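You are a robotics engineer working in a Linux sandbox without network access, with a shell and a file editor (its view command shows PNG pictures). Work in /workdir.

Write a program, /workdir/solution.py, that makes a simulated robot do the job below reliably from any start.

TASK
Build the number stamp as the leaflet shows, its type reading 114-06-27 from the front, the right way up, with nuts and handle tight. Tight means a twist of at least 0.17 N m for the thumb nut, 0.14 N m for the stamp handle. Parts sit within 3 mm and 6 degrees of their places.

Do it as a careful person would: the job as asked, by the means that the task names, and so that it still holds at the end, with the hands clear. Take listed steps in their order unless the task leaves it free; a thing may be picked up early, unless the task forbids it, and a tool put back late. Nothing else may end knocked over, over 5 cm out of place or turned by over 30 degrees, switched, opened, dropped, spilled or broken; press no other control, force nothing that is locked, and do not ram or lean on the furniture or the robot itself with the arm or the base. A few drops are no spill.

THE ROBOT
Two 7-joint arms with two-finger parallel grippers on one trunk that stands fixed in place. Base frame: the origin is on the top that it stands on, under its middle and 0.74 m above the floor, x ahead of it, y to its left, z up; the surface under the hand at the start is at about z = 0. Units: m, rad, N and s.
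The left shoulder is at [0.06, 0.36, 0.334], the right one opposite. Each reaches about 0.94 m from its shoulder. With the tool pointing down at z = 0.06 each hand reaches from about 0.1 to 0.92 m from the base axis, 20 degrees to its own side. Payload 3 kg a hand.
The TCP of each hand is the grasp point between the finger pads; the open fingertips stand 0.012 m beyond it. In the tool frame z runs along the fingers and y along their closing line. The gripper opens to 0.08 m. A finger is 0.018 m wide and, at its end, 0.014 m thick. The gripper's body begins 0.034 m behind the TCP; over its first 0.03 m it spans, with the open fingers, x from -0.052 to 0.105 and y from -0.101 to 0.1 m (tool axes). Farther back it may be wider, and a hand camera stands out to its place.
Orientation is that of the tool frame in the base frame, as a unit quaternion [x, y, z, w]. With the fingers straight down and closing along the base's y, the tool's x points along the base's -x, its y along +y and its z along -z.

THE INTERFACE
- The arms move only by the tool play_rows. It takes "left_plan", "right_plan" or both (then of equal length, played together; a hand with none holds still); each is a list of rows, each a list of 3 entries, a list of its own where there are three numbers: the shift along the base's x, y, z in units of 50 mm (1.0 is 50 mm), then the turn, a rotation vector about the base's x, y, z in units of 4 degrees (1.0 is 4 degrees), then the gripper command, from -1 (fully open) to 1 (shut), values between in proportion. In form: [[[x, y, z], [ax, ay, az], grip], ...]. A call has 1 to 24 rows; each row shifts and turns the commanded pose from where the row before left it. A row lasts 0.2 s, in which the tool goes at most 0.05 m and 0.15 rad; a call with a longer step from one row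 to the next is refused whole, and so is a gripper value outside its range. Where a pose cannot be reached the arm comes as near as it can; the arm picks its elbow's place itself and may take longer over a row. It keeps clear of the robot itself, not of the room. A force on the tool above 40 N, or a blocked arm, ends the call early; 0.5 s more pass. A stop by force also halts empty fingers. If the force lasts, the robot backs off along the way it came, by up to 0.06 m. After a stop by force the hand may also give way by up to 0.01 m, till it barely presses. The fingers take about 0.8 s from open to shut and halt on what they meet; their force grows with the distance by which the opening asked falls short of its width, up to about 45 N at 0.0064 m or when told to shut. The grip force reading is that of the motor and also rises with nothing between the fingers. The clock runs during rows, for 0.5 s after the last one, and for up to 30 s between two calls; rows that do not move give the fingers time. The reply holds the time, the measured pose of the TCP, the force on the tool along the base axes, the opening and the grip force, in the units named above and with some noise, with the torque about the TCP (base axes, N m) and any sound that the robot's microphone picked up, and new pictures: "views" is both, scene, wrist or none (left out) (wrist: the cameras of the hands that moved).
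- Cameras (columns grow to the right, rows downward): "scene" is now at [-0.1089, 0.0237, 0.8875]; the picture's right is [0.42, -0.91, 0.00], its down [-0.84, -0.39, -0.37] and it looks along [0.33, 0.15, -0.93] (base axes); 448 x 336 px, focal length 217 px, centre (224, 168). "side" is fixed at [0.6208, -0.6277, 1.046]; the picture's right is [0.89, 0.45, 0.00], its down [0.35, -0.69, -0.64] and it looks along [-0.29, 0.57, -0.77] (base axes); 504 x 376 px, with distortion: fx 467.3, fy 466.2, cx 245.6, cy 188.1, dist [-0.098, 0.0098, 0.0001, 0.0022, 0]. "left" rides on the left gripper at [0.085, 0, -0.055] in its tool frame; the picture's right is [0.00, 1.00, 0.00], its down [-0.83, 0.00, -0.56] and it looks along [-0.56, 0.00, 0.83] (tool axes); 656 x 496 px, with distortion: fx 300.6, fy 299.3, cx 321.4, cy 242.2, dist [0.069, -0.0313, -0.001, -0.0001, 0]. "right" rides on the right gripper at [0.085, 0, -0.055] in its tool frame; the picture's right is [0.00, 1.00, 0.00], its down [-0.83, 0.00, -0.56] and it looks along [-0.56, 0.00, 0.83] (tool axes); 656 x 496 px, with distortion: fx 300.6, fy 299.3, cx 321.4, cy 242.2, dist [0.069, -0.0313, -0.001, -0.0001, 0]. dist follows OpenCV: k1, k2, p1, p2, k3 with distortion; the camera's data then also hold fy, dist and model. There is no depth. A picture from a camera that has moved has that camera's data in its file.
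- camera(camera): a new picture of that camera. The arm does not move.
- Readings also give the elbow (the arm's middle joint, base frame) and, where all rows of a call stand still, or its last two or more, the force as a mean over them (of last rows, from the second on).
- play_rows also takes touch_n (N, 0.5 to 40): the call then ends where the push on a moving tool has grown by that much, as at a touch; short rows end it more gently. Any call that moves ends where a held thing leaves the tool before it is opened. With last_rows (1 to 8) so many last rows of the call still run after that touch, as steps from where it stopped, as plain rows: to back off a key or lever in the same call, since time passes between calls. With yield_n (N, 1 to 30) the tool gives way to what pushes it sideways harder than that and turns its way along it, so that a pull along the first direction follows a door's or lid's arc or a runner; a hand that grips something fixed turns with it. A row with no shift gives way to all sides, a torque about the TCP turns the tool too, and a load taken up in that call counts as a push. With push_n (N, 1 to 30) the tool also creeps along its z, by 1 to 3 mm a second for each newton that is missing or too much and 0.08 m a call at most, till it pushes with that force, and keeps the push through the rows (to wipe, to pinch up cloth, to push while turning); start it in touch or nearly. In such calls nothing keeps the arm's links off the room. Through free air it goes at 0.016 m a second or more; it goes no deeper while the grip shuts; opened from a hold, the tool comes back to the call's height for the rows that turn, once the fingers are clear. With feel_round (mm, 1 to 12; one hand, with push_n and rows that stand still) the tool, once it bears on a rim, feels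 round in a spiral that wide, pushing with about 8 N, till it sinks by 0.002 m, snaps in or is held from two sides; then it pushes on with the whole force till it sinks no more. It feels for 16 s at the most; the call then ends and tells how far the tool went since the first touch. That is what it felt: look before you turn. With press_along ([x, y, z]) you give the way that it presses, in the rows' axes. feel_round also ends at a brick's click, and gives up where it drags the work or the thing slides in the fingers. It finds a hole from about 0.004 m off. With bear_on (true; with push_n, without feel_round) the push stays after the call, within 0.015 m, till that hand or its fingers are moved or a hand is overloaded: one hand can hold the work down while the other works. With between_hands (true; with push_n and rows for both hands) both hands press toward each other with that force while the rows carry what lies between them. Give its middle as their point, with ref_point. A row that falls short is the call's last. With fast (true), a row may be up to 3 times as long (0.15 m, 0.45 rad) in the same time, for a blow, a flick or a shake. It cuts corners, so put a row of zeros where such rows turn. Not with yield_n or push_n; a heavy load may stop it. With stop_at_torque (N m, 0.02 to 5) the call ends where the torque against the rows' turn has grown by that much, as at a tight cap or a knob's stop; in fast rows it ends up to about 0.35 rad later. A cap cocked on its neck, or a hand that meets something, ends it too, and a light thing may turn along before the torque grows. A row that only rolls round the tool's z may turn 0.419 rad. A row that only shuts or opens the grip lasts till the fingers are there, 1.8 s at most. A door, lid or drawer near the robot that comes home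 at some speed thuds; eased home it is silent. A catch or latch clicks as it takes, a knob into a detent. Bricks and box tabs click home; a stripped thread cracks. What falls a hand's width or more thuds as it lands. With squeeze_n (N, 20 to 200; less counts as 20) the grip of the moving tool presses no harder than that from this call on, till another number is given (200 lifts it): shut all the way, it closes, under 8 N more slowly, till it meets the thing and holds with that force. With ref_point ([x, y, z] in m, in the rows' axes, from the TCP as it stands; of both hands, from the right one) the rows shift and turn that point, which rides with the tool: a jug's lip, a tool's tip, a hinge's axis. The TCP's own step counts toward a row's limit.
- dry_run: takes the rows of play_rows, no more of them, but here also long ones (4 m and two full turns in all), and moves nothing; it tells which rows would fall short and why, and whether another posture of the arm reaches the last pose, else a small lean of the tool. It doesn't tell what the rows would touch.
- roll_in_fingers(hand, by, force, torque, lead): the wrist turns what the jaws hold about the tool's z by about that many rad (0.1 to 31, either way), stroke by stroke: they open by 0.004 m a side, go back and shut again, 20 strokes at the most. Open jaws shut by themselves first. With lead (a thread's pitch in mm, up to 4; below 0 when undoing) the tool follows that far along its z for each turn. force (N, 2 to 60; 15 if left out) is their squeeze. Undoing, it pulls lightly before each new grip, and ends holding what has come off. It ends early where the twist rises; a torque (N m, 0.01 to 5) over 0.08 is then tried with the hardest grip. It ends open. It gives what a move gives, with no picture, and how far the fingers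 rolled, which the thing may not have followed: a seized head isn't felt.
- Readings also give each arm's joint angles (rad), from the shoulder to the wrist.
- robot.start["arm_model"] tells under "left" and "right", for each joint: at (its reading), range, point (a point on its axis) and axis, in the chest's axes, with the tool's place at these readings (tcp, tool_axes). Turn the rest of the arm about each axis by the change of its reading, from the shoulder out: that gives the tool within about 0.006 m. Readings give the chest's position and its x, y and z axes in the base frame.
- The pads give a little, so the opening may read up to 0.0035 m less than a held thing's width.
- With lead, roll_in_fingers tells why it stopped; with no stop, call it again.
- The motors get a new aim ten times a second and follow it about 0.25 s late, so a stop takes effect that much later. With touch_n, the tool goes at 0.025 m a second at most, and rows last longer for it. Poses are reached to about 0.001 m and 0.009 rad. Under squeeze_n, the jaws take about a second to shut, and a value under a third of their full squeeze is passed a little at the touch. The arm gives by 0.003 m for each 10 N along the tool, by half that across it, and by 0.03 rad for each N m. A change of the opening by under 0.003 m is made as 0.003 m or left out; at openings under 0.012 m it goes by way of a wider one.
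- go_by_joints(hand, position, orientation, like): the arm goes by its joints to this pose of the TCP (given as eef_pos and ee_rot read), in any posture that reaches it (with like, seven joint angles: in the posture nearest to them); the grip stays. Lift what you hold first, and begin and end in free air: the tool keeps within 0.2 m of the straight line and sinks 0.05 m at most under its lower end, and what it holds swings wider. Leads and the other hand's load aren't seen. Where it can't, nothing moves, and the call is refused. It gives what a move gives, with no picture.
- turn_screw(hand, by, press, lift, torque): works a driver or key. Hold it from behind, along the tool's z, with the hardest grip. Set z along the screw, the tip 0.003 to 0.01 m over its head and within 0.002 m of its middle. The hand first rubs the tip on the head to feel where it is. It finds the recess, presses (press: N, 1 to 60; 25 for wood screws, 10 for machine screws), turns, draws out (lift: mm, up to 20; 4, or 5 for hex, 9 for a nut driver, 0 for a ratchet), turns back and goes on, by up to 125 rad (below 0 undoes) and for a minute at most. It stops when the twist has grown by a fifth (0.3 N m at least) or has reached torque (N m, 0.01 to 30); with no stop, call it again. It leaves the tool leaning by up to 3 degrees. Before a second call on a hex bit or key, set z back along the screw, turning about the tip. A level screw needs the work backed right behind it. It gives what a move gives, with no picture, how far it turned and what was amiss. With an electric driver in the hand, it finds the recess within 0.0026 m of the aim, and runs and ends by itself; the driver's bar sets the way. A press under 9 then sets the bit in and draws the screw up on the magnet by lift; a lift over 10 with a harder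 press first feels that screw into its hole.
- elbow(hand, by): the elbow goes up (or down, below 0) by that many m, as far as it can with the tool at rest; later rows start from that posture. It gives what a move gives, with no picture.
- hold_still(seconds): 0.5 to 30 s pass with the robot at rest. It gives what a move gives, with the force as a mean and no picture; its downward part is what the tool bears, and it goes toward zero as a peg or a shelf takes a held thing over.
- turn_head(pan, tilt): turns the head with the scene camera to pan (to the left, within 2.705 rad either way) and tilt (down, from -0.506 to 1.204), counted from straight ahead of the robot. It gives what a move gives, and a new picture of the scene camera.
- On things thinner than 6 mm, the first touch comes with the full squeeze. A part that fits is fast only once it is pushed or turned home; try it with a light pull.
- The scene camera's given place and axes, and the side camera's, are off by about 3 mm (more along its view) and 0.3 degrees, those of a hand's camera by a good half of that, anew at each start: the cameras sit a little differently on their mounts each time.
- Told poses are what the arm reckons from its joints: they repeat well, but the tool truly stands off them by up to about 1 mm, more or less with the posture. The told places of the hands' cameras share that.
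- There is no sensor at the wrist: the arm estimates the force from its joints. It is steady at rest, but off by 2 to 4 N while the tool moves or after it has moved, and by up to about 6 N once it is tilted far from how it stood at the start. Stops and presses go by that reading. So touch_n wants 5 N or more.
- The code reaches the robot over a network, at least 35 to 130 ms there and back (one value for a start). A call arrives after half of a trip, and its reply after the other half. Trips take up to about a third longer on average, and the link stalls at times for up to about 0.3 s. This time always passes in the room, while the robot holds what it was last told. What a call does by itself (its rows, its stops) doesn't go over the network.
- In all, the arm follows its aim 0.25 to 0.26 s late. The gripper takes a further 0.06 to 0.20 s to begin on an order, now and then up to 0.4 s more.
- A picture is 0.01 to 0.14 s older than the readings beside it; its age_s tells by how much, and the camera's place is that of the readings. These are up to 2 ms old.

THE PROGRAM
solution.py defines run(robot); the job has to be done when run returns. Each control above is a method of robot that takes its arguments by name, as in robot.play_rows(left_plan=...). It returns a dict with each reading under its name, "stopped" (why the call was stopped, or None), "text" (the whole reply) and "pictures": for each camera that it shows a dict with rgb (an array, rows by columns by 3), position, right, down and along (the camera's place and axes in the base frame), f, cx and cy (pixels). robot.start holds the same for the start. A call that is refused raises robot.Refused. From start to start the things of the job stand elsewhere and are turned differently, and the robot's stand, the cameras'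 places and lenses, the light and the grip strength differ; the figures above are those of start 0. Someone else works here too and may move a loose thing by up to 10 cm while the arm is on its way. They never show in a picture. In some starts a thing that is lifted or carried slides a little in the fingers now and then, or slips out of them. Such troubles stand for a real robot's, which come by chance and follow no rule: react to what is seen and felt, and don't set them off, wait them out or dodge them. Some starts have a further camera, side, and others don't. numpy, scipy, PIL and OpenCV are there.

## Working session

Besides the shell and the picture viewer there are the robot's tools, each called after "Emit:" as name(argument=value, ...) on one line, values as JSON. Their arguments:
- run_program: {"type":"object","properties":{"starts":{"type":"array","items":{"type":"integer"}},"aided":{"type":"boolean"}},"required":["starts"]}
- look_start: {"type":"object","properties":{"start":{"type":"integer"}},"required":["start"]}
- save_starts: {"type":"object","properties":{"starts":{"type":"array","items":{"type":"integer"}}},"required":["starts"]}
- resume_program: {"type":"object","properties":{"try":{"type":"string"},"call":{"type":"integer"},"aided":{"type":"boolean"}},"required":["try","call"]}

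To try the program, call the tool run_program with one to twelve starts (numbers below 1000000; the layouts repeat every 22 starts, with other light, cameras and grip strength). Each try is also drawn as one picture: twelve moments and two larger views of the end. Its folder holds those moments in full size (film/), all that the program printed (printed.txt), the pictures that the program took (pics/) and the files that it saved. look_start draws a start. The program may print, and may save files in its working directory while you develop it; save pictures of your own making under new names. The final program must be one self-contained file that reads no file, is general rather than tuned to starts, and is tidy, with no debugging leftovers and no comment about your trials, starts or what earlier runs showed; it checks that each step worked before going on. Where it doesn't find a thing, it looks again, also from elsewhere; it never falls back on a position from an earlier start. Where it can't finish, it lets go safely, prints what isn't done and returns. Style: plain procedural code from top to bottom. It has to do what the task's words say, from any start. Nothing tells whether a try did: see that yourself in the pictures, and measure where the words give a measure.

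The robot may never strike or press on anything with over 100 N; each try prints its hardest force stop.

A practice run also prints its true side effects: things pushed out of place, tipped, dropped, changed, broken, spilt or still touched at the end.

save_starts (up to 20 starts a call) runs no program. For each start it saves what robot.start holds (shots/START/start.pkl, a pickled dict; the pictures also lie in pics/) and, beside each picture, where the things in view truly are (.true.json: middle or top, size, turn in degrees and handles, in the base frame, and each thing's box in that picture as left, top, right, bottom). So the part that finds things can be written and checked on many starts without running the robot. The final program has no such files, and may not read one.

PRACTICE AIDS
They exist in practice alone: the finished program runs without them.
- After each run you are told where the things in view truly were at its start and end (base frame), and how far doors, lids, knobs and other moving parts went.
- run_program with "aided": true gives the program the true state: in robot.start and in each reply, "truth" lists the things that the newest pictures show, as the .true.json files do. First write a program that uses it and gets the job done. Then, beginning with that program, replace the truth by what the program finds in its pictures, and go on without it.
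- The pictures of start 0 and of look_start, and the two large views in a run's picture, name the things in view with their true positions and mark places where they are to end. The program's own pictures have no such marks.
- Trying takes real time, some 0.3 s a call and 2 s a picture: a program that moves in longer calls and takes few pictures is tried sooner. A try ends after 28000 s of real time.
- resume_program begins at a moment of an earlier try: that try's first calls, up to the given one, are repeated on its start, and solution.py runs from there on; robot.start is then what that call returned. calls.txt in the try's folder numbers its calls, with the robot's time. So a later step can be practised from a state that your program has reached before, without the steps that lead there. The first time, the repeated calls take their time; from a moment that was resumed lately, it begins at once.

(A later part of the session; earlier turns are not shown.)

```bash
cd /workdir/dev && cat p8_hand.py p9_job.py dbg.py x8.py
```

```text
# ---------------------------------------------------------------- handling parts

def shows(name, view, T, met):
    """Whether a view bears out that a part is at a fitted pose: by its edges, and by its label or colour."""
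    if is_fallen(name, T) or name == "cover":
        return met > 0.45
    if kind(name) == "type":
        return met > 0.5 and read_label([view], T)[1] > 0.55
    z, _, _, (x0, x1, y0, y1) = LOOKS[kind(name)][:4]
    x, y = np.meshgrid(np.linspace(x0, x1, 12), np.linspace(y0, y1, 6))
    colour = likeness([view], carry(T, np.stack([x, y, 0 * x + z], 2)), name).mean()
    trace("colour", name, float(colour))
    return met > 0.45 and colour > 0.08


def sight(name, hand, reach):
    """Looks at a part that is thought to be within reach of its known place. Tells whether it is."""
    view, T = look(hand), state["places"][name]
    turn = 0 if kind(name) in ("nut", "handle") and not is_fallen(name, T) else 0.006 * reach
    T, met = fit(name, [view], T, (reach, reach, 0, 0, 0, turn), (3, 3, 0, 0, 0, turn))
    if not shows(name, view, T, met):
        lose(name)
        return False
    if kind(name) == "type" and not is_fallen(name, T):
        state["signs"][name], _, T = read_label([view], T)
    note(name, T)
    return True


def refit_held(hand, view):
    """Corrects where the held part sits in the fingers, in which it may have sunk or swung."""
    name, in_hand = state["held"][hand]
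    tool = view["tool"]
    pads = place(*tool[:3, 3], np.arctan2(-tool[0, 1], tool[1, 1]))
    turn = 0 if kind(name) in ("nut", "handle") else 0.01
    T, met = fit(name, [view], tool @ in_hand, (0,) * 6, (0.3 * (name in ("frame", "cover")), 1, 1, turn, turn, turn), pads)
    if met < 0.7:
        slid, slid_met = fit(name, [view], tool @ in_hand, (6, 0, 6, 0, 0.2, 0), (2, 1, 2, 0.01, 0.05, 0.01), pads)
        trace("slid?", float(met), float(slid_met), (inv(tool) @ slid)[:3, 3] - in_hand[:3, 3], np.degrees(lean_of(slid)))
        if slid_met > met + 0.2:
            T = slid
    state["held"][hand], view["held"][name] = (name, inv(tool) @ T), T
    held_truth(hand, view, met)


def come_over(hand, way):
    """Takes the arm to the handiest of the postures from which it can come down in a way that was planned."""
    return travel(hand, way["Q"][np.argmin(way["costs"] + detour(way["Q"], joints(hand)))])


def let_go(hand, jaws):
    name, in_hand = state["held"].pop(hand)
    note(name, tool_pose(hand) @ in_hand)
    set_jaws(hand, jaws)
    rise(hand)


def take(name, plan):
    """Picks a part up as planned. Tells whether it is in the hand, or None if it isn't as the plan assumed."""
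    hand, G, planned, sign = plan["hand"], plan["G"], state["places"][name], state["signs"].get(name)
    set_jaws(hand, plan["take"]["jaws"])
    if not travel(hand, plan["q"]):
        return False
    for reach, height in ((7, 18), (2, 3)):
        if not sight(name, hand, reach):
            return None
        T = state["places"][name]
        shift, turn = difference(planned, T)
        if norm(shift) > 8 or norm(turn) > 0.15 or state["signs"].get(name) != sign:
            return None
        T = as_gripped(name, T)
        glide(hand, raised(T @ G, height), 8, **({"touch_n": 8} if height < 10 else {}))
    glide(hand, T @ G, 2, touch_n=6)
    shift, turn = difference(T @ G, tool_pose(hand))
    trace("at grasp", shift, np.degrees(turn))
    if norm(shift) > 3.5 or norm(turn) > 0.06:
        return False
    set_jaws(hand, 0)
    stand(hand, 3)
    if abs(opening(hand) - plan["width"]) > 3.5:
        trace("bad grip", opening(hand))
        set_jaws(hand, plan["take"]["jaws"])
        lose(name)
        return False
    turn = 0 if kind(name) in ("nut", "handle") else 0.02
    T, _ = fit(name, [look(hand)], T, (0,) * 6, (1.5, 1.5, 0, 0, 0, turn))
    in_hand = inv(tool_pose(hand)) @ T
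    state["held"][hand] = name, in_hand
    state["out of rack"].add(name)
    del state["places"][name]
    if "path" not in plan:
        rise(hand)
    return hand in state["held"] or None


def refit_host(host, view):
    T, met = fit(host, [view], state["places"][host], (3, 3, 0, 0, 0, 0.01), (2, 2, 0.3 * (host == "frame"), 0, 0, 0.01))
    if met > 0.4:
        state["places"][host] = T
        state["places"].update({name: T @ seat for name, seat in state["built"].items()})
    return met > 0.4


def line_up(hand, host, seat, height):
    """Looks at the held part and its host and moves it to a height over its seat. Gives the tool's pose at the seat."""
    view = look(hand)
    refit_held(hand, view)
    name, in_hand = state["held"][hand]
    if name != "frame":
        refit_host(host, view)
    aim = state["places"][host] @ seat @ inv(in_hand)
    glide(hand, raised(aim, height), 6)
    return aim


def insert(hand, host, seat, entry):
    """Lowers the held part onto a seat, given in its host's axes, which it enters from this height."""
    for attempt in range(4):
        for height in (entry + 7, entry + 2):
            if hand not in state["held"]:
                return False
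            aim = line_up(hand, host, seat, height)
        glide(hand, raised(aim, -2.5), 2, touch_n=7)
        tell("down", hand); trace("err", difference(aim, tool_pose(hand))[0], np.degrees(difference(aim, tool_pose(hand))[1]))
        if attempt and hand in state["held"] and tool_pose(hand)[2, 3] > aim[2, 3] + 2.5:
            stand(hand, 5, push_n=6, feel_round=3, press_along=[0, 0, -1])
            tell("felt", hand); trace("err", difference(aim, tool_pose(hand))[0])
        if tool_pose(hand)[2, 3] < aim[2, 3] + 2.5:
            return hand in state["held"]
        glide(hand, raised(aim, entry + 7), 4)
    return False


def set_down(hand, plan=None):
    """Stands the held part on the bench: as planned, else on any bare place that the hand can get to."""
    name, in_hand = state["held"][hand]
    yaw = yaw_of(tool_pose(hand) @ in_hand) + np.pi / 2
    goals = [spot @ spin(2, yaw + turn) for spot in free_spots(name) for turn in (0, 0.8, -0.8)]
    for goal in ([plan["goal"]] if plan else []) + goals:
        way = access(name, hand, goal, inv(in_hand), opening(hand), (0, 2, 6, 11, 16))
        if way["cost"] < np.inf and come_over(hand, way):
            refit_held(hand, look(hand))
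            aim = raised(goal, way["drop"]) @ inv(state["held"][hand][1])
            glide(hand, raised(aim, 14), 8)
            glide(hand, raised(aim, -2), 2, touch_n=6)
            if hand in state["held"]:
                let_go(hand, way["jaws"])
                note(name, place(*state["places"][name][:2, 3], 0, yaw_of(state["places"][name])))
        if hand not in state["held"]:
            return


def drag(hand, plan):
    """Pulls the held frame along the bench as planned."""
    onward = tool_pose(hand) @ inv(plan["path"][0] @ plan["G"])
    for T in plan["path"][1:]:
        goal = place(*(onward @ plan["path"][0])[:3, 3] - plan["path"][0][:3, 3]) @ T @ plan["G"]
        if not (hand in state["held"] and in_reach(hand, goal) and glide(hand, goal, 7)):
            break
        tell("drag", hand)
    if hand in state["held"]:
        let_go(hand, plan["put"]["jaws"])


def is_seated(name, hand, goal):
    """Looks whether a part sits at its goal, and notes its pose."""
    view = look(hand)
    turn = 0 if kind(name) in ("nut", "handle") else 0.03
    T, met = fit(name, [view], goal, (2, 2, 0, 0, 0, 0), (2, 2, 2, 0.02, 0.02, turn))
    shift, turn = difference(goal, T)
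    seated = shows(name, view, T, met) and norm(shift[:2]) < 2.5 and abs(shift[2]) < 2.2 and norm(turn) < 0.07
    trace("seated", name, seated, shift, np.degrees(turn), float(met))
    note(name, raised(T, -shift[2]))
    if not seated:
        lose(name)
    return seated


def deliver(name, host, seats, entry, finish, plumb=False):
    """Brings a part to one of its seats on a host, by way of the bench where need be, and finishes it there."""
    barred, sign = [], state["signs"].get(name)
    for _ in range(state.get('tries', 9)):
        if name not in state["places"] and not locate(name) or state["signs"].get(name) != sign:
            return False
        T, goals = state["places"][name], [state["places"][host] @ seat for seat in seats]
        awry = is_fallen(name, T) or name == "cover" and abs(T[2, 1]) > 0.05
        direct = None if awry else plan_move(name, T, goals, barred, 5.5, plumb=plumb)
        plan = direct or plan_relay(name, T, goals, barred, plumb) or name == "frame" and plan_drag(T, goals, barred)
        if not plan:
            trace("no plan", name, T[:3].ravel())
            lose(name)
            barred.clear()
            continue
        hand, seat = plan["hand"], inv(state["places"][host]) @ plan["goal"]
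        trace("=====", name, sign, "direct" if direct else "relay", hand, plan["cost"], plan["G"][:3].ravel(), plan["take"]["jaws"], plan["put"]["jaws"], T[:3, 3])
        if direct and name in ("frame", "cover") and come_over(hand, plan["put"]):
            refit_host(host, look(hand))
        taken = take(name, plan)
        if taken and "path" in plan:
            drag(hand, plan)
        elif taken and direct and come_over(hand, plan["put"]) and insert(hand, host, seat, entry):
            if finish(name, plan, state["places"][host] @ seat):
                if host == "frame":
                    state["built"][name] = seat
                    note(name, state["places"][host] @ seat)
                return True
        elif taken is False or direct and hand in state["held"]:
            barred.append((hand, as_gripped(name, T) @ plan["G"]))
        rise(hand)
        if hand in state["held"]:
            set_down(hand, None if direct else plan)
    return False


def leave(name, plan, goal):
    let_go(plan["hand"], plan["put"]["jaws"])
    return is_seated(name, plan["hand"], goal)


# ---------------------------------------------------------------- the job

TEXT = "114-06-27"
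TWIST = {"nut": 0.3, "handle": 0.25}  # N m, well above the 0.17 and 0.14 that count as tight
THREAD = 5.5  # how far a nut or the handle goes down its stud


def screw_home(name, plan, goal):
    """Turns a part down its stud till it is tight. Tells whether it is, and lies on what it clamps."""
    hand = plan["hand"]
    del state["held"][hand]
    for _ in range(6):
        stopped = call("roll_in_fingers", hand=hand, by=31, force=15, torque=TWIST[kind(name)], lead=1.0)["stopped"]
        tell("rolled", hand)
        if stopped:
            break
    note(name, raised(goal, -THREAD))
    state["grip"][hand] = 1 - opening(hand) / 40
    rise(hand)
    return is_seated(name, hand, raised(goal, -THREAD)) and "torque asked for" in (stopped or "")


def set_type(slot, sign):
    for _ in range(3):
        names = [name for name, known in state["signs"].items() if known == sign and name not in state["built"]]
        if names and deliver(names[0], "frame", [place(PITCH * (slot - 4), 0, -2)], 17, leave):
            return True
        if names and state["signs"][names[0]] == sign:
            break
        read_rack(close_views(state["places"]["rack"]))
    return False


def round_seats(x, z):
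    return [place(x, 0, z, yaw) for yaw in np.radians(ROUND)]


def build():
    """Does the leaflet's steps in their order. Gives what is left undone, or None."""
    clear_the_way()
    missing = survey()
    checkpoint("survey")
    if missing:
        return f"nothing is built, as the {missing} can't be found"
    if not deliver("frame", "jig", [place(z=17)], 7, leave):
        return "the frame is not in the jig, and nothing is built on it"
    checkpoint("frame")
    for slot, sign in enumerate(TEXT):
        if not set_type(slot, sign):
            return f"the type '{TEXT[slot:]}', the cover, the nuts and the handle are not fitted"
    checkpoint("type")
    if not deliver("cover", "frame", [place(z=34), place(z=34, yaw=np.pi)], 13, leave):
        return "the cover, the nuts and the handle are not fitted"
    checkpoint("cover")
    for name, x in (("nut 1", -STUD), ("nut 2", STUD)):
        if not deliver(name, "frame", round_seats(x, 45), 3, screw_home, plumb=True):
            return "the nuts are not both tight, and the handle is not fitted"
    checkpoint("nuts")
    if not deliver("handle", "frame", round_seats(0, 48), 3, screw_home, plumb=True):
        return "the handle is not tight"
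    return None


import pickle, time, os
np.set_printoptions(precision=2, suppress=True, linewidth=250)
def trace(*a):
    open('trace.txt', 'a').write('[%d %.0f] ' % (state.get('calls', 0), state['reading']['clock']) + ' '.join(str(round(x, 2) if isinstance(x, float) else x) for x in a) + '\n')
class Counted:
    def __init__(s, r): s.r = r; s.Refused = r.Refused; s.start = r.start
    def __getattr__(s, n):
        def f(**k):
            out = getattr(s.r, n)(**k)
            state['calls'] = state.get('calls', 0) + 1
            if out.get('truth'): state['truth'] = out['truth']
            if out.get('stopped'): trace('STOP', n, out['stopped'])
            return out
        return f
_look = look
def look(hand):
    v = _look(hand); state['n'] = state.get('n', 0) + 1; v['n'] = state['n']
    pickle.dump(({**v, 'image': np.clip(v['image'] + .5, 0, 255).astype(np.uint8), 'truth': state.get('truth')}, dict(state['places'])), open('v%03d.pkl' % state['n'], 'wb'))
    return v
_fit = fit
def fit(name, views, T, *a, **k):
    U, met = _fit(name, views, T, *a, **k)
    if state.get('logfits'):
        d = difference(T, U); trace('  fit', name, [v.get('n') for v in views], 'at', U[:3, 3], 'moved', d[0], np.degrees(d[1]), 'met', float(met))
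        pickle.dump((name, [v.get('n') for v in views], U), open('fits.pkl', 'ab'))
    return U, met
def checkpoint(tag):
    trace('CHECKPOINT', tag); pickle.dump({k: v for k, v in state.items() if k not in ('robot', 'reading')}, open(f'state_{tag}.pkl', 'wb'))
def begin(robot, file=None):
    state.update(robot=Counted(robot), reading=robot.start, places={}, held={}, missing={}, signs={}, calibrated=set(), grip={h: -1.0 for h in OTHER}, parked={h: None for h in OTHER}, mount={h: np.eye(4) for h in OTHER})
    state['out of rack'] = set(); state['built'] = {}
    if file: state.update(pickle.load(open(file, 'rb')))
def force(hand): return np.array(state['reading'][hand + '_contact_force'])
def tell(tag, hand):
    r = state['reading']; trace(tag, tool_pose(hand)[:3, 3], 'F', force(hand), 'M', r[hand + '_moment'], 'open', opening(hand), 'grip', r[hand + '_grasp_force'], '|', ' / '.join(l for l in r['text'].split('\n') if not l.startswith(('left_', 'right_', 'chest', 'head', 'clock', 'truth')))[:420])

MIDDLE = {'type': (0, 0, 18), 'nut': (0, 0, 7.5), 'handle': (0, 0, 18), 'cover': (0, 0, 7.5), 'frame': (0, -7, 23)}
def truth_of(name, T):
    c = carry(T, MIDDLE[kind(name)]); ts = [t for t in state.get('truth') or [] if kind(name) in t['name']]
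    return min(ts, key=lambda t: norm(np.array(t['centre']) * 1000 - c), default=None), c
def held_truth(hand, view, met):
    name, in_hand = state['held'][hand]; T = view['tool'] @ in_hand; t, c = truth_of(name, T)
    if t:
        e = (np.array(t['centre']) * 1000 - c) @ view['tool'][:3, :3]
        if np.abs(e).max() > 1.3 or t['tilt'] > 1 or met < 0.7 or state.get('verbose'): trace('HELD', view.get('n'), name, 'true-believed', e.round(1), 'tilt', t['tilt'], 'believed', round(np.degrees(lean_of(T)), 1), 'met', float(met))

def free_roll(hand, way):
    rolls = np.arange(0, 5.5, 0.1)
    Q = joints(hand) + np.outer(way * MIRROR[hand] * rolls, np.eye(7)[6])
    free = ((np.minimum(Q - JOINT_MIN, JOINT_MAX - Q)[:, 6] > 0.25) | (rolls < 0.15)) & (arm_room(hand, Q, obstacles(), joints(OTHER[hand])) > -8)
    return rolls[max(np.cumprod(free).sum() - 1, 0)]
def roll(hand, angle, pace=0.4, **options):
    count = int(np.ceil(abs(angle) / pace))
    if count: call("play_rows", **{hand + "_plan": [[[0, 0, 0], list(tool_pose(hand)[:3, 2] * np.degrees(angle / count) / 4), state["grip"][hand]]] * count}, **options)
def st(tag, hand, name, goal):
    t, c = truth_of(name, goal); r = state['reading']
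    trace(tag, (tool_pose(hand)[:3, 3] - goal[:3, 3]).round(1), 'lean %.1f' % np.degrees(np.arccos(-tool_pose(hand)[2, 2])), 'q', joints(hand).round(1), 'Fz', force(hand)[2], 'Mz', r[hand + '_moment'][2], 'op %.1f' % opening(hand), 'g', r[hand + '_grasp_force'], '|', t['centre'], t['yaw'], t['tilt'], [l for l in r['text'].split('\n') if 'sound' in l or 'short' in l or 'reach' in l or 'heard' in l])
def exp(name, plan, goal):
    hand = plan['hand']; G = state['held'][hand][1]; del state['held'][hand]; T0 = tool_pose(hand); st('contact', hand, name, goal)
    glide(hand, raised(T0, -1.2), 2); st('pressed', hand, name, goal)
    roll(hand, -free_roll(hand, -1)); st('back', hand, name, goal); turned = 0
    for k in range(10):
        a = free_roll(hand, 1); roll(hand, a, stop_at_torque=state['tq']); turned += a; st('fwd %.1f' % a, hand, name, goal)
        stopped = state['reading']['stopped']
        if stopped:
            for j in range(3): roll(hand, 0.1); st(' more', hand, name, goal)
        set_jaws(hand, plan['width'] + 8); st(' open', hand, name, goal)
        roll(hand, -free_roll(hand, -1))
        z = T0[2, 3] - min(turned / 6.283, 5.5)
        glide(hand, place(*goal[:2, 3], z, yaw_of(tool_pose(hand) @ DOWN)) @ DOWN, 3)
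        set_jaws(hand, 0, squeeze_n=20 if not stopped else 200); 
        if stopped and state.get('last'): break
        state['last'] = stopped
    state['last'] = None
    set_jaws(hand, plan['width'] + 12, squeeze_n=200); note(name, raised(goal, -5.5)); rise(hand); look(hand); return True
def run(robot):
    begin(robot); P = state['places']; state['tries'] = 2; state['verbose'] = 1; clear_the_way(); survey()
    assert deliver('frame', 'jig', [place(z=17)], 7, leave); checkpoint('frame')
    assert deliver('cover', 'frame', [place(z=34), place(z=34, yaw=np.pi)], 13, leave); checkpoint('cover')
    for name, x, z, tq in (('nut 1', -100, 45, 0.3), ('nut 2', 100, 45, 0.5), ('handle', 0, 48, 0.3)):
        state['tq'] = tq; deliver(name, 'frame', round_seats(x, z), 3, exp, True)
```

```bash
cd /workdir/dev && cat p3_vision.py p4_parts.py p5_find.py
```

```text
# ---------------------------------------------------------------- pictures

CAMERA = np.array([[0, -0.8264, -0.5631, 85], [1, 0, 0, 0], [0, -0.5631, 0.8264, -55], [0, 0, 0, 1]])


def make_view(hand, picture, tool, gap, arms):
    """A picture with its camera's pose and a mask of the pixels that the robot itself leaves free."""
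    axes = np.array([picture["right"], picture["down"], picture["along"]]).T
    tool = tool.copy()
    tool[:3, :3] = Rotation.from_matrix(axes @ CAMERA[:3, :3].T).as_matrix()
    view = {"hand": hand, "tool": tool, "gap": gap, "eye": tool @ state["mount"][hand] @ CAMERA,
            "image": cv2.GaussianBlur(np.asarray(picture["rgb"], np.float32), (0, 0), 0.6),
            "focal": np.array([picture["f"], picture.get("fy", picture["f"])]),
            "centre": np.array([picture["cx"], picture["cy"]]), "dist": picture.get("dist", np.zeros(5)),
            "held": {name: tool @ in_hand for name, in_hand in filter(None, [state["held"].get(hand)])}}
    free = np.zeros(view["image"].shape[:2], np.uint8)
    free[4:-4, 4:-4] = 1
    outlines = []
    for s in (1, -1):
        pad = corners(boxes((-8, 9, s * (gap / 2 + 0.3), s * (gap / 2 + 14.5), -7, 9)))[0]
        neck = corners(boxes((-10, 10, s * (gap / 2 + 8), s * (gap / 2 + 16), -6.5, -5)))[0]
        root = corners(boxes((-13, 13, s * (gap / 2 + 8), s * (gap / 2 + 28), -45, -25)))[0]
        outlines += [carry(tool, pad), carry(tool, np.vstack([neck, root]))]
    round_about = np.array([d for d in itertools.product((-1, 0, 1), repeat=3) if any(d)], float)
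    round_about /= norm(round_about, axis=1, keepdims=True)
    own = arm_balls(hand, arms[hand])[np.r_[LINK <= 3, True, True]]
    for *centre, radius in np.vstack([MAST, own, arm_balls(OTHER[hand], arms[OTHER[hand]])]):
        if carry(inv(view["eye"]), centre)[2] > radius + 20:
            outlines.append(centre + radius * round_about)
    for outline in outlines:
        cv2.fillConvexPoly(free, cv2.convexHull(np.round(project(view, outline)).astype(np.int32)), 0)
    view["free"] = cv2.erode(free, np.ones((3, 3), np.uint8))
    return view


def look(hand):
    picture = state["robot"].camera(camera=hand)["pictures"][hand]
    return make_view(hand, picture, tool_pose(hand), opening(hand), {h: joints(h) for h in OTHER})


def project(view, points):
    seen = carry(inv(view["eye"]), points)
    x, y = np.moveaxis(seen[..., :2] / np.maximum(seen[..., 2:], 1), -1, 0)
    k1, k2, p1, p2 = view["dist"][:4]
    r = np.minimum(x * x + y * y, 2.4)
    bend = 1 + k1 * r + k2 * r * r
    u, v = x * bend + p2 * (r + 2 * x * x) + 2 * p1 * x * y, y * bend + p1 * (r + 2 * y * y) + 2 * p2 * x * y
    pixels = np.stack([u, v], -1) * view["focal"] + view["centre"]
    return np.where(seen[..., 2:] > 15, np.clip(pixels, -9000, 9000), -9000)


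def sample(image, pixels, way=cv2.INTER_LINEAR):
    grid = pixels.reshape(len(pixels), -1, 2).astype(np.float32)
    return cv2.remap(image, grid[..., 0], grid[..., 1], way).reshape(pixels.shape[:-1] + image.shape[2:])


def is_free(view, pixels):
    return sample(view["free"], pixels, cv2.INTER_NEAREST) > 0


def covered(points, eye, solids):
    """Whether a box stands between each point and the eye."""
    hidden = np.zeros(len(points), bool)
    for solid in solids:
        half = norm(solid[:3, :3], axis=0)
        axes = solid[:3, :3] / half
        start, way = (points - solid[:3, 3]) @ axes, (eye - points) @ axes + 1e-9
        near, far = (0.2 - half - start) / way, (half - 0.2 - start) / way
        hidden |= np.maximum(np.minimum(near, far).max(1), 0) < np.minimum(np.maximum(near, far).min(1), 1)
    return hidden


def line(start, end, spacing=3.0):
    """Points along an edge, each with the edge's direction."""
    start, way = np.array(start, float), np.subtract(end, start)
    count = max(2, int(norm(way) / spacing))
    return np.c_[start + np.outer((np.arange(count) + 1) / (count + 1), way), np.tile(way / norm(way), (count, 1))]


def rectangle(x0, x1, y0, y1, z, spacing=3.0):
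    ends = [(x0, y0, z), (x1, y0, z), (x1, y1, z), (x0, y1, z)]
    return np.vstack([line(ends[k - 1], ends[k], spacing) for k in range(4)])


def ring(x, z, radius, count):
    a = np.arange(count) * 2 * np.pi / count
    return np.c_[x + radius * np.cos(a), radius * np.sin(a), z + 0 * a, -np.sin(a), np.cos(a), 0 * a]


def edge_profiles(view, T, edges, reach):
    """For each edge point: its pixel, its normal, the colour steps across it and how it moves with the pose."""
    def pixels_at(pose, shift=0.0):
        return project(view, carry(pose, edges[:, :3] + shift * edges[:, 3:]))
    pixels = pixels_at(T)
    along = pixels_at(T, 0.1) - pixels
    along /= norm(along, axis=1, keepdims=True) + 1e-9
    normal = along[:, ::-1] * [-1, 1]
    across = np.arange(-reach - 1, reach + 1.01, 0.5)
    grid = (pixels[:, None, None] + across[:, None, None] * normal[:, None, None]
            + np.array([-1.5, 0, 1.5])[:, None] * along[:, None, None])
    colours = 16 * np.sqrt(np.maximum(sample(view["image"], grid, cv2.INTER_CUBIC).mean(2), 0) + 10)
    steps = norm(colours[:, 2:] - colours[:, :-2], axis=2)
    steps *= is_free(view, grid[:, 1:-1, 1])
    motion = np.stack([((pixels_at(T @ nudge(1e-3 * unit)) - pixels) * normal).sum(1) * 1e3 for unit in np.eye(6)], 1)
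    return steps, motion


def gather(views, T, edges_of, reach):
    found = [edge_profiles(view, T, edges, reach) for view in views for edges in [edges_of(view, T)] if len(edges)]
    return [np.concatenate(part) for part in zip(*found)] if found else (np.zeros((0, int(4 * reach) + 3)), np.zeros((0, 6)))


def search(views, T, edges_of, play):
    """The pose within the play (rows of steps in the part's axes) whose edges meet most colour steps."""
    _, motion = gather(views, T, edges_of, 1)
    if len(motion) < 8:
        return T
    widths = np.percentile(np.abs(motion @ play.T), 90, axis=0)
    reach = int(min(widths.sum() + 3, 70))
    steps, motion = gather(views, T, edges_of, reach)
    steps = steps / (steps + 6)
    steps = cv2.GaussianBlur(steps, (0, 1), 1.2) - cv2.GaussianBlur(steps, (0, 1), 6)
    pick = np.linspace(0, len(steps) - 1, min(len(steps), 500)).astype(int)
    grain = max(1.5, (np.prod(2 * widths + 1) / 12000) ** (1 / len(play)))
    shares = np.array(list(itertools.product(*[np.linspace(-1, 1, 2 * int(np.ceil(w / grain)) + 1) for w in widths])))
    index = np.clip(np.rint(2 * (shares @ play @ motion[pick].T + reach) + 1), 0, steps.shape[1] - 1).astype(int)
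    score = steps[pick, index].sum(1) * (1 - 0.08 * (shares ** 2).mean(1))
    return T @ nudge(shares[score.argmax()] @ play)


def refine(views, T, edges_of, play):
    """Draws the edges onto the nearest colour steps. Gives the pose and the share of edge points that found one."""
    moved, met = np.zeros(len(play)), 0.0
    for reach in (4, 3, 2, 2):
        steps, motion = gather(views, T, edges_of, reach)
        if len(steps) < 8:
            return T, 0.0
        across = np.arange(-reach, reach + 0.01, 0.5)
        peaks = np.where((steps[:, 1:-1] >= steps[:, :-2]) & (steps[:, 1:-1] > steps[:, 2:]), steps[:, 1:-1], 0)
        best = (peaks * np.exp(-(across / reach) ** 2)).argmax(1)
        before, top, after = (steps[np.arange(len(steps)), best + k] for k in range(3))
        offset = across[best] + 0.25 * (before - after) / np.minimum(before - 2 * top + after, -1e-6)
        strength = np.where(peaks.max(1) > 2.5, np.minimum(top / 10, 1), 0)
        offset = np.clip(offset, -reach, reach)
        J, step = motion @ play.T, np.zeros(len(play))
        for _ in range(8):
            weight = strength / (1 + ((offset - J @ step) / (0.3 * reach)) ** 2)
            step = np.linalg.solve(J.T @ (weight[:, None] * J) + 2 * np.eye(len(play)), J.T @ (weight * offset) - 2 * moved)
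        T, moved = T @ nudge(step @ play), moved + step
        met = np.mean(np.minimum(2 * strength, 1) * (np.abs(offset - J @ step) < 0.9))
    return T, met


# ---------------------------------------------------------------- the parts

STUD, PITCH = 100.0, 18.0
FINGER_EDGES = [((9.1, 1.5, 8.75), (9.3, 8.0, 8.7)), ((8.66, 9.35, 7.0), (8.72, 9.33, -7.5)),
                ((-7.45, 1.5, -6.45), (-7.68, 7.0, -6.48)), ((7.86, 7.94, -6.22), (-6.14, 7.92, -6.23)),
                ((8.61, 14.38, 6.5), (8.68, 14.42, -5.5)), ((-9.4, 9.87, -9.6), (-10.11, 15.45, -19.28)),
                ((8.98, 17.26, -8.75), (9.73, 21.93, -16.93))]
BULB = [(8.6, 16), (11.9, 20), (14.3, 24.5), (14.75, 29), (14.4, 33), (12.5, 35.5), (10.6, 36)]


def turned(x, profile, count):
    """Rings (x, radius, z, normal) of the round surface that a smooth profile of (radius, z) sweeps."""
    curve = CubicSpline(np.arange(len(profile)), profile)
    along = np.linspace(0, len(profile) - 1, count)
    return np.c_[np.full(count, x), curve(along), curve(along, 1)[:, ::-1] * [1, -1]]


def silhouette(rings, eye):
    """The points, with directions, where the sight from an eye grazes a round surface."""
    x, radius, z, outward, upward = rings.T
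    bearing, far = np.arctan2(eye[1], eye[0] - x), np.hypot(eye[1], eye[0] - x)
    cosine = (radius - upward * (eye[2] - z) / np.maximum(outward, 1e-6)) / np.maximum(far, 1e-6)
    found = []
    for s in (1, -1):
        a = bearing + s * np.arccos(np.clip(cosine, -1, 1))
        points = np.c_[x + radius * np.cos(a), radius * np.sin(a), z]
        ways = np.cross(eye - points, np.c_[outward * np.cos(a), outward * np.sin(a), upward])
        found.append(np.c_[points, ways / norm(ways, axis=1, keepdims=True)][np.abs(cosine) < 1])
    return np.vstack(found)


def outline(spans, edges, skin=(), screens=None):
    """A part's boxes, its sharp edges, its round surfaces and the boxes that hide what lies behind them."""
    return {"solids": boxes(*spans), "edges": np.vstack(edges), "skin": np.vstack([np.zeros((0, 5)), *skin]),
            "screens": boxes(*(spans if screens is None else screens))}


def jig_shape():
    spans = [(-129.5, 129.5, -34, 34, 0, 13.8), (-118.5, 118.5, 16.9, 20.2, 0, 23.7), (-152, 152, -11.5, 11.5, 0, 4)]
    edges = [rectangle(-129.3, 129.3, -33.9, 33.9, 13.8, 4), rectangle(-129.5, 129.5, -34, 34, 0, 6)]
    for s in (1, -1):
        spans += [(s * 10.6, s * 118.5, -20.2, -16.9, 0, 23.7), (s * 115, s * 118.5, -20.2, 20.2, 0, 23.7),
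                  (s * 88, s * 115, -16.9, 16.9, 0, 16.8), (s * 137, s * 147, -5, 5, 0, 7)]
        edges += [line((s * 88.1, -16.9, 16.8), (s * 88.1, 16.9, 16.8)), line((s * 152, -11.5, 3), (s * 152, 11.5, 3))]
        edges += [line((s * 130, y, 3), (s * 152, y, 3)) for y in (-11.5, 11.5)]
        for x, y in ((118.5, 20.2), (115, 16.9)):
            edges += [line((0, y, 23.6), (s * x, y, 23.6), 4), line((s * 10.6, -y, 23.6), (s * x, -y, 23.6), 4),
                      line((s * x, -y, 23.6), (s * x, y, 23.6), 2)]
    return outline(spans, edges)


def frame_shape():
    spans = [(-114, 114, -16, 16, 0, 14.8), (-9, 9, -30, -16, 0, 6)]
    edges = [rectangle(-114, 114, -16, 16, 14.7), rectangle(-114, 114, -16, 16, 0, 5), rectangle(-9, 9, -30, -15, 5.8, 2)]
    edges += [rectangle(k * PITCH - 7.5, k * PITCH + 7.5, -10.5, 10.5, 14.7) for k in range(-4, 5)]
    skin, screens = [], list(spans)
    for x in (-STUD, STUD):
        spans += [(x - 7.3, x + 7.3, -7.3, 7.3, 0, 33.2), (x - 3, x + 3, -3, 3, 0, 46)]
        screens += [(x - 5.3, x + 5.3, -5.3, 5.3, 0, 33.2), (x - 2.2, x + 2.2, -2.2, 2.2, 0, 45)]
        edges += [ring(x, 33.2, 7.2, 16), ring(x, 46, 2.1, 8)]
        skin += [turned(x, [(7.3, 17), (7.3, 32)], 7), turned(x, [(3, 35), (3, 44)], 6)]
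    return outline(spans, edges, skin, screens)


def type_shape():
    edges = [rectangle(-6.1, 6.1, -8.75, 8.75, 36, 1.2), rectangle(-7, 7, -10, 10, 4.9, 1.5), rectangle(-5, 5, -6, 6, 0, 2)]
    edges += [line((x, y, 5), (x, y, 35), 2.5) for x in (-6.9, 6.9) for y in (-9.9, 9.9)]
    return outline([(-7, 7, -10, 10, 0, 36)], edges, screens=[(-7, 7, -10, 10, 4.9, 36), (-5, 5, -6, 6, 0, 5)])


def cover_shape():
    edges = [rectangle(-114, 114, -15, 15, 5.5), rectangle(-114, 114, -15, 15, 0.5, 6), ring(0, 8.4, 6.4, 32),
             ring(-STUD, 5.5, 3.5, 16), ring(STUD, 5.5, 3.5, 16)]
    return outline([(-114, 114, -15, 15, 0, 5.5), (-6.5, 6.5, -6.5, 6.5, 0, 8.4), (-3, 3, -3, 3, 0, 15)], edges,
                   screens=[(-114, 114, -15, 15, 0.5, 5.5)])


def leaflet_shape():
    board = place(y=-96.5) @ spin(0, -0.47) @ boxes((-210, 210, 0, 5, 0, 297))
    part = outline([(-210, 210, -96, 97, 0, 3), (-210, 210, -20, 97, 0, 150)], [line((-210, -96.5, 2), (210, -96.5, 2), 6)]
                   + [line((x, -96.5, 2), (x, 38, 265), 6) for x in (-210, 210)])
    return {**part, "solids": np.concatenate([part["solids"], board]), "screens": board}


SHAPES = {
    "jig": jig_shape(), "frame": frame_shape(), "type": type_shape(), "cover": cover_shape(), "leaflet": leaflet_shape(),
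    "rack": outline([(-90, 90, -80, 80, 0, 16)], [rectangle(-90, 90, -80, 80, 16, 5), rectangle(-90, 90, -80, 80, 0, 8)]),
    "rest": outline([(-66, -54, -23, 23, 0, 12), (54, 66, -23, 23, 0, 12), (-54, 54, -5, 5, 0, 4)],
                    [rectangle(-66, -54, -23, 23, 12), rectangle(54, 66, -23, 23, 12), rectangle(-54, 54, -5, 5, 4)]),
    "nut": outline([(-11.5, 11.5, -11.5, 11.5, 0, 15)], [ring(0, 15, 11.1, 48), ring(0, 15, 3.3, 32)], screens=[(-8, 8, -8, 8, 0, 15)]),
    "handle": outline([(-9, 9, -9, 9, 0, 18), (-15, 15, -15, 15, 18, 36)], [ring(0, 0, 9, 32)], [turned(0, BULB, 60), turned(0, [(9, 1), (9, 9)], 6)],
                      [(-6.4, 6.4, -6.4, 6.4, 0, 10), (-7, 7, -7, 7, 19, 34), (-9.5, 9.5, -9.5, 9.5, 25, 33)]),
}


def kind(name):
    return name.split()[0]


def shape(name):
    return SHAPES[kind(name)]


def edges_in_sight(name):
    """Gives the function that lists which of a part's edges a view shows when the part has a pose."""
    part = shape(name)

    def edges_of(view, T):
        eye = carry(inv(T), view["eye"][:3, 3])
        edges = np.vstack([part["edges"], silhouette(part["skin"], eye)])
        edges = edges[is_free(view, project(view, carry(T, edges[:, :3]))) & ~covered(edges[:, :3], eye, part["screens"])]
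        others = [P @ shape(other)["screens"] for other, P in {**state["places"], **view["held"]}.items()
                  if other != name and other != "cover" and norm(P[:3, 3] - T[:3, 3]) < 330]
        return edges[~covered(carry(T, edges[:, :3]), view["eye"][:3, 3], np.concatenate([boxes()] + others))]
    return edges_of


def play_about(T, pivot, sizes):
    """Steps of these sizes along and about a pivot pose's axes, written in the axes of the part at T."""
    local = inv(T) @ pivot
    shifts = np.c_[local[:3, :3].T, np.zeros((3, 3))]
    turns = np.c_[np.cross(local[:3, 3], local[:3, :3].T), local[:3, :3].T]
    return (np.vstack([shifts, turns]) * np.array(sizes)[:, None])[np.nonzero(sizes)]


def fit(name, views, T, wide, fine, pivot=None):
    """Fits a part to views: a search over the wide play, then a refinement within the fine one."""
    edges_of = edges_in_sight(name)
    if pivot is None:
        pivot = place(*T[:3, 3], yaw_of(T))
    if any(wide):
        T = search(views, T, edges_of, play_about(T, pivot, wide))
    return refine(views, T, edges_of, play_about(T, pivot, fine))


def finger_edges(view, _):
    half = [0, view["gap"] / 2, 0]
    return np.vstack([line(np.add(a, half) * [1, s, 1], np.add(b, half) * [1, s, 1], 1.2)
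                      for s in (1, -1) for a, b in FINGER_EDGES])


def camera_mount(views):
    """How the camera sits on its mount, found from where its own fingers show, and how well they fit."""
    bare = [{**view, "eye": CAMERA, "free": np.ones_like(view["free"])} for view in views]
    T = search(bare, np.eye(4), finger_edges, np.diag([4.5, 4.5, 5.5, 0, 0, 0])[:3])
    T, met = refine(bare, T, finger_edges, np.diag([2, 2, 2, 0.003, 0.003, 0.003]))
    return inv(T), met


# ---------------------------------------------------------------- finding things

BENCH = (-110.0, 720.0, -820.0, 820.0)
LOOKS = {  # height of the face that shows; its colour and spread; its patch; the plain patch round it; the play
    "leaflet": (8, (0.45, 0.25, 0.14), (0.3, 0.08, 0.08), (-205, 205, -94, -70), (-225, 225, -120, -70), (12, 12, 0, 0, 0, 0.05)),
    "jig": (14, (-0.4, 0.25, 0.26), (0.4, 0.1, 0.1), (-128, 128, -33, 33), (-140, 140, -45, 45), (7, 7, 0, 0, 0, 0.05)),
    "rack": (16, (0.0, 0.48, -0.07), (0.5, 0.13, 0.15), (-88, 88, -78, 78), (-102, 102, -92, 92), (8, 8, 0, 0, 0, 0.07)),
    "frame": (12, (0.05, 0.44, -0.6), (0.9, 0.25, 0.3), (-113, 113, -15, 15), (-124, 124, -26, 26), (8, 7, 0, 0, 0, 0.05)),
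    "rest": (8, (0.2, 0.4, -0.03), (0.4, 0.13, 0.13), (-66, 66, -23, 23), (-78, 78, -33, 33), (8, 6, 0, 0, 0, 0.07)),
    "handle": (30, (-0.2, 1.05, 0.16), (0.7, 0.35, 0.2), (-10, 10, -10, 10), (-22, 22, -22, 22), (8, 8, 0, 0, 0, 0)),
    "cover": (8, (0.14, 0.07, 0.14), (0.25, 0.07, 0.05), (-112, 112, -13, 13), (-124, 124, -27, 27), (12, 7, 0, 0, 0, 0.06)),
    "nut": (15, (0.4, 0.24, 0.2), (0.45, 0.08, 0.08), (-9, 9, -9, 9), (-17, 17, -17, 17), (5, 5, 0, 0, 0, 0)),
    "type": (41, (0.55, 0.28, 0.14), (0.35, 0.1, 0.09), (-5, 5, -8, 8), (-11, 11, -14, 14), (3, 3, 0, 0, 0, 0.2)),
}
LIES_ON = {"cover": ("jig", "rest", "nut", "frame", "rack"), "rest": ("cover",), "jig": ("frame", "cover"), "frame": ("jig",),
           "type": ("jig", "frame", "rack")}
POCKETS = [place(x, y, 5) for y in (-56, 0, 56) for x in (-69, -23, 23, 69)]
STROKES = {  # the middle lines of the signs on the labels
    "-": [(-3.2, 0), (3.2, 0)],
    "0": [(0, 6.7), (2.3, 5.5), (3, 1.4), (2.3, -2.7), (0, -3.8), (-2.3, -2.7), (-3, 1.4), (-2.3, 5.5), (0, 6.7)],
    "1": [(-3, 4.5), (0.3, 6.7), (0.3, -3.7), (-3.2, -3.7), (3.4, -3.7)],
    "2": [(-3, 4.5), (-1.6, 6.4), (1.2, 6.5), (2.9, 4.8), (2.4, 2.5), (-2.2, -1.7), (-3.2, -3.7), (3.3, -3.7)],
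    "3": [(-3, 4.8), (-1.5, 6.5), (1.3, 6.5), (2.8, 4.8), (2, 2.5), (-0.5, 1.6), (2.4, 0.6), (3.1, -1.7), (1.5, -3.7),
          (-1.5, -3.7), (-3.2, -1.9)],
    "4": [(2, -3.9), (2, 6.6), (1.2, 6.6), (-3.7, -1.3), (3.8, -1.3)],
    "5": [(2.8, 6.5), (-2.4, 6.5), (-2.7, 1.9), (0.5, 2.7), (2.8, 1.3), (3.1, -1.4), (1.3, -3.7), (-1.5, -3.7), (-3.1, -2.2)],
    "6": [(2.8, 5.2), (1, 6.7), (-1.6, 6), (-3, 2.5), (-2.7, -2), (0, -3.8), (2.6, -2.6), (3, 0.3), (1, 2.5), (-2.8, 1)],
    "7": [(-3.3, 6.5), (3.2, 6.5), (0.3, 1.5), (-1, -3.8)],
    "8": [(0, 1.7), (2.3, 2.8), (2.7, 5.2), (0, 6.8), (-2.7, 5.2), (-2.3, 2.8), (2.6, 0.4), (3, -2.2), (0, -3.9), (-3, -2.2),
          (-2.6, 0.4), (0, 1.7)],
    "9": [(-2.8, -2.4), (-1, -3.9), (1.6, -3.2), (3, 0.3), (2.7, 4.8), (0, 6.6), (-2.6, 5.4), (-3, 2.5), (-1, 0.3), (2.8, 1.8)],
}


def tints(view):
    """Each pixel's brightness, redness and blueness, counted from the green of the bench."""
    if "tints" not in view:
        image = view["image"]
        red, green, blue = np.moveaxis(image, 2, 0)
        bench = image[(green > 1.12 * red) & (green > 1.1 * blue) & (view["free"] > 0)]
        bench = np.median(bench, axis=0) if len(bench) > 2000 else np.array([92, 120, 94])
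        red, green, blue = np.moveaxis(np.log((image + 8) / (bench + 8)), 2, 0)
        view["tints"] = np.stack([(red + green + blue) / 3, red - green, blue - green], 2).astype(np.float32)
    return view["tints"]


def likeness(views, points, name):
    """How much each point has a part's colour, as a mean over the views that see it."""
    colour, spread = LOOKS[kind(name)][1:3]
    total, count = np.zeros(points.shape[:-1]), np.zeros(points.shape[:-1])
    for view in views:
        pixels = project(view, points)
        seen = is_free(view, pixels)
        total += seen * np.exp(-0.5 * (((sample(tints(view), pixels) - colour) / spread) ** 2).sum(-1))
        count += seen
    return total / np.maximum(count, 1)


def open_ground(name, corner, cell, size):
    """A map of the cells that belong neither to the robot nor to a thing that the part can't lie on."""
    ground = np.ones(size, np.uint8)
    for ball in [MAST[0], *foot_balls("left"), *foot_balls("right")]:
        cv2.circle(ground, np.int32((ball[:2] - corner)[::-1] / cell), int((ball[3] + 10) / cell), 0, -1)
    for other, P in state["places"].items():
        if other != name and kind(other) not in LIES_ON.get(kind(name), ()):
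            solids = boxes((-230, 230, -96, 300, 0, 1)) if other == "leaflet" else shape(other)["solids"]
            for outline_points in corners(P @ solids):
                cv2.fillConvexPoly(ground, cv2.convexHull(np.int32(np.rint((outline_points[:, 1::-1] - corner[::-1]) / cell))), 0)
    return cv2.erode(ground, np.ones((3, 3), np.uint8))


def patches(name, views, region, count, height=None):
    """The level poses within a region at which a part's colour fills its outline best, with their scores."""
    z, _, _, inner, outer, _ = LOOKS[kind(name)]
    cell = 3.0 if inner[1] > 50 else 1.5
    x, y = np.meshgrid(np.arange(*region[:2], cell), np.arange(*region[2:], cell), indexing="ij")
    alike = likeness(views, np.stack([x, y, 0 * x + (height or z)], 2), name).astype(np.float32)
    alike *= open_ground(name, np.array(region[::2]), cell, x.shape)
    half = int(np.hypot(outer[0], outer[2]) / cell) + 1
    u, v = np.mgrid[-half:half + 1, -half:half + 1] * cell
    yaws = {"nut": [0], "handle": [0], "type": np.radians(np.arange(-180, 0, 15))}.get(kind(name), np.radians(np.arange(-180, 0, 4)))
    scores = []
    for yaw in yaws:
        a, b = u * np.cos(yaw) + v * np.sin(yaw), v * np.cos(yaw) - u * np.sin(yaw)
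        within, about = ((a >= x0) & (a <= x1) & (b >= y0) & (b <= y1) for x0, x1, y0, y1 in (inner, outer))
        if name == "rest":
            within &= (np.abs(a) > 54) | (np.abs(b) < 5)
        kernel = within / within.sum() - (about & ~within) / (about & ~within).sum()
        scores.append(cv2.filter2D(alike, -1, kernel, borderType=cv2.BORDER_CONSTANT))
    best, turn = np.max(scores, axis=0), np.argmax(scores, axis=0)
    found = []
    while len(found) < count and best.max() > 0.1:
        i = np.unravel_index(best.argmax(), best.shape)
        found.append((float(best[i]), place(x[i], y[i], 0, yaws[turn[i]])))
        best[np.hypot(x - x[i], y - y[i]) < max(15, inner[1] / 4)] = -1
    return found


def bench_region(views):
    """The limits in x and y of the green top that the robot stands on."""
    xs, ys = np.arange(*BENCH[:2], 10), np.arange(*BENCH[2:], 10)
    x, y = np.meshgrid(xs, ys, indexing="ij")
    green = np.zeros(x.shape, bool)
    for view in views:
        pixels = project(view, np.stack([x, y, 0 * x], 2))
        green |= is_free(view, pixels) & (np.abs(sample(tints(view), pixels)[..., 1:]).max(2) < 0.1)
    rows, columns = xs[green.mean(1) > 0.2], ys[green.mean(0) > 0.3]
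    return (rows[0], rows[-1], columns[0], columns[-1]) if len(rows) and len(columns) else BENCH


def region_about(T, reach):
    x0, x1, y0, y1 = state["bench"]
    return max(T[0, 3] - reach, x0), min(T[0, 3] + reach, x1), max(T[1, 3] - reach, y0), min(T[1, 3] + reach, y1)


def settle(name, views, T):
    """Fits a part from a rough level pose, trying the ways in which it may lie."""
    wide = np.array(LOOKS[kind(name)][5])
    if name == "cover":
        T, _ = fit(name, views, raised(T, 4), wide, (3, 3, 6, 0, 0.05, 0.02))
        tries = [(place(*T[:2, 3], z, yaw_of(T)) @ spin(0, roll)) for z, roll in
                 ((0, 0), (12, 0), (7, 0.3), (7, -0.3), (10, 0.6), (10, -0.6))]
        fits = [fit(name, views, P, (6, 4, 0, 0, 0.06, 0.015), (3, 3, 3, 0.1, 0.03, 0.02)) for P in tries]
        T, met = max(fits, key=lambda found: found[1] - 0.08 * abs(found[0][2, 1]))
        level = place(*T[:2, 3], 12 * (T[2, 3] > 7), yaw_of(T))
        flat, flat_met = fit(name, views, level, (3, 2, 0, 0, 0, 0.01), (2, 2, 0, 0, 0, 0.01))
        return (flat, flat_met) if flat_met > met - 0.12 else (T, met)
    if name == "frame":
        tab = likeness(views, carry(T, [[(x, s * y, 5) for x in (-5, 0, 5) for y in (20, 23, 26)] for s in (1, -1)]), "handle")
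        T = T @ spin(2, np.pi * (tab[0].sum() > tab[1].sum()))
    return fit(name, views, T, wide, wide / 2)


def find(name, views, region):
    """The best fitting pose of a part within a region, or None."""
    spots = patches(name, views, region, {"nut": 12, "handle": 4, "rest": 6}.get(kind(name), 3))
    fits = [(*settle(name, views, T), score) for score, T in spots]
    T, met, score = max(fits, key=lambda found: found[1] + found[2], default=(None, 0, 0))
    trace("find", name, [(f[0][:3, 3].round(), round(f[1], 2), round(f[2], 2)) for f in fits])
    return T if met > 0.45 else None


def sign_picture(sign, blur):
    """How a sign shows on its label, at four pixels to the mm."""
    picture = np.ones((69, 45), np.float32)
    cv2.polylines(picture, [np.int32(np.rint(np.array(STROKES[sign]) * [4, -4] + [22, 34]))], False, 0.2, 8)
    if sign != "-":
        picture[58:65, 2:43] = 0.35
    return cv2.GaussianBlur(picture, (0, 0), blur)[2:-2, 2:-2]


def read_label(views, T):
    """The sign on the type at a pose, how well it matches, and the pose in which it stands the right way up."""
    x, y = np.meshgrid(np.arange(-6.25, 6.3, 0.25), np.arange(9.25, -9.3, -0.25))
    points = carry(T, np.stack([x, y, 0 * x + 36], 2))
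    scores = {(sign, turn): [] for sign in STROKES for turn in (0, 2)}
    seen = [(cv2.contourArea(np.float32(pixels[[0, 0, -1, -1], [0, -1, -1, 0]])), view, pixels)
            for view in views for pixels in [project(view, points)] if is_free(view, pixels).all()]
    for area, view, pixels in sorted(seen, key=lambda sight: -sight[0])[:3]:
        label = sample(view["image"], pixels, cv2.INTER_CUBIC)[..., 1]
        for (sign, turn), matches in scores.items():
            picture = sign_picture(sign, 1 + 60 / np.sqrt(area + 20))
            matches.append(cv2.matchTemplate(np.rot90(label, turn).copy(), picture, cv2.TM_CCOEFF_NORMED).max())
    sign, turn = max(scores, key=lambda key: sum(scores[key]))
    return sign, np.mean(scores[sign, turn] or [0]), T @ spin(2, (sign != "-") * turn * np.pi / 2)
```

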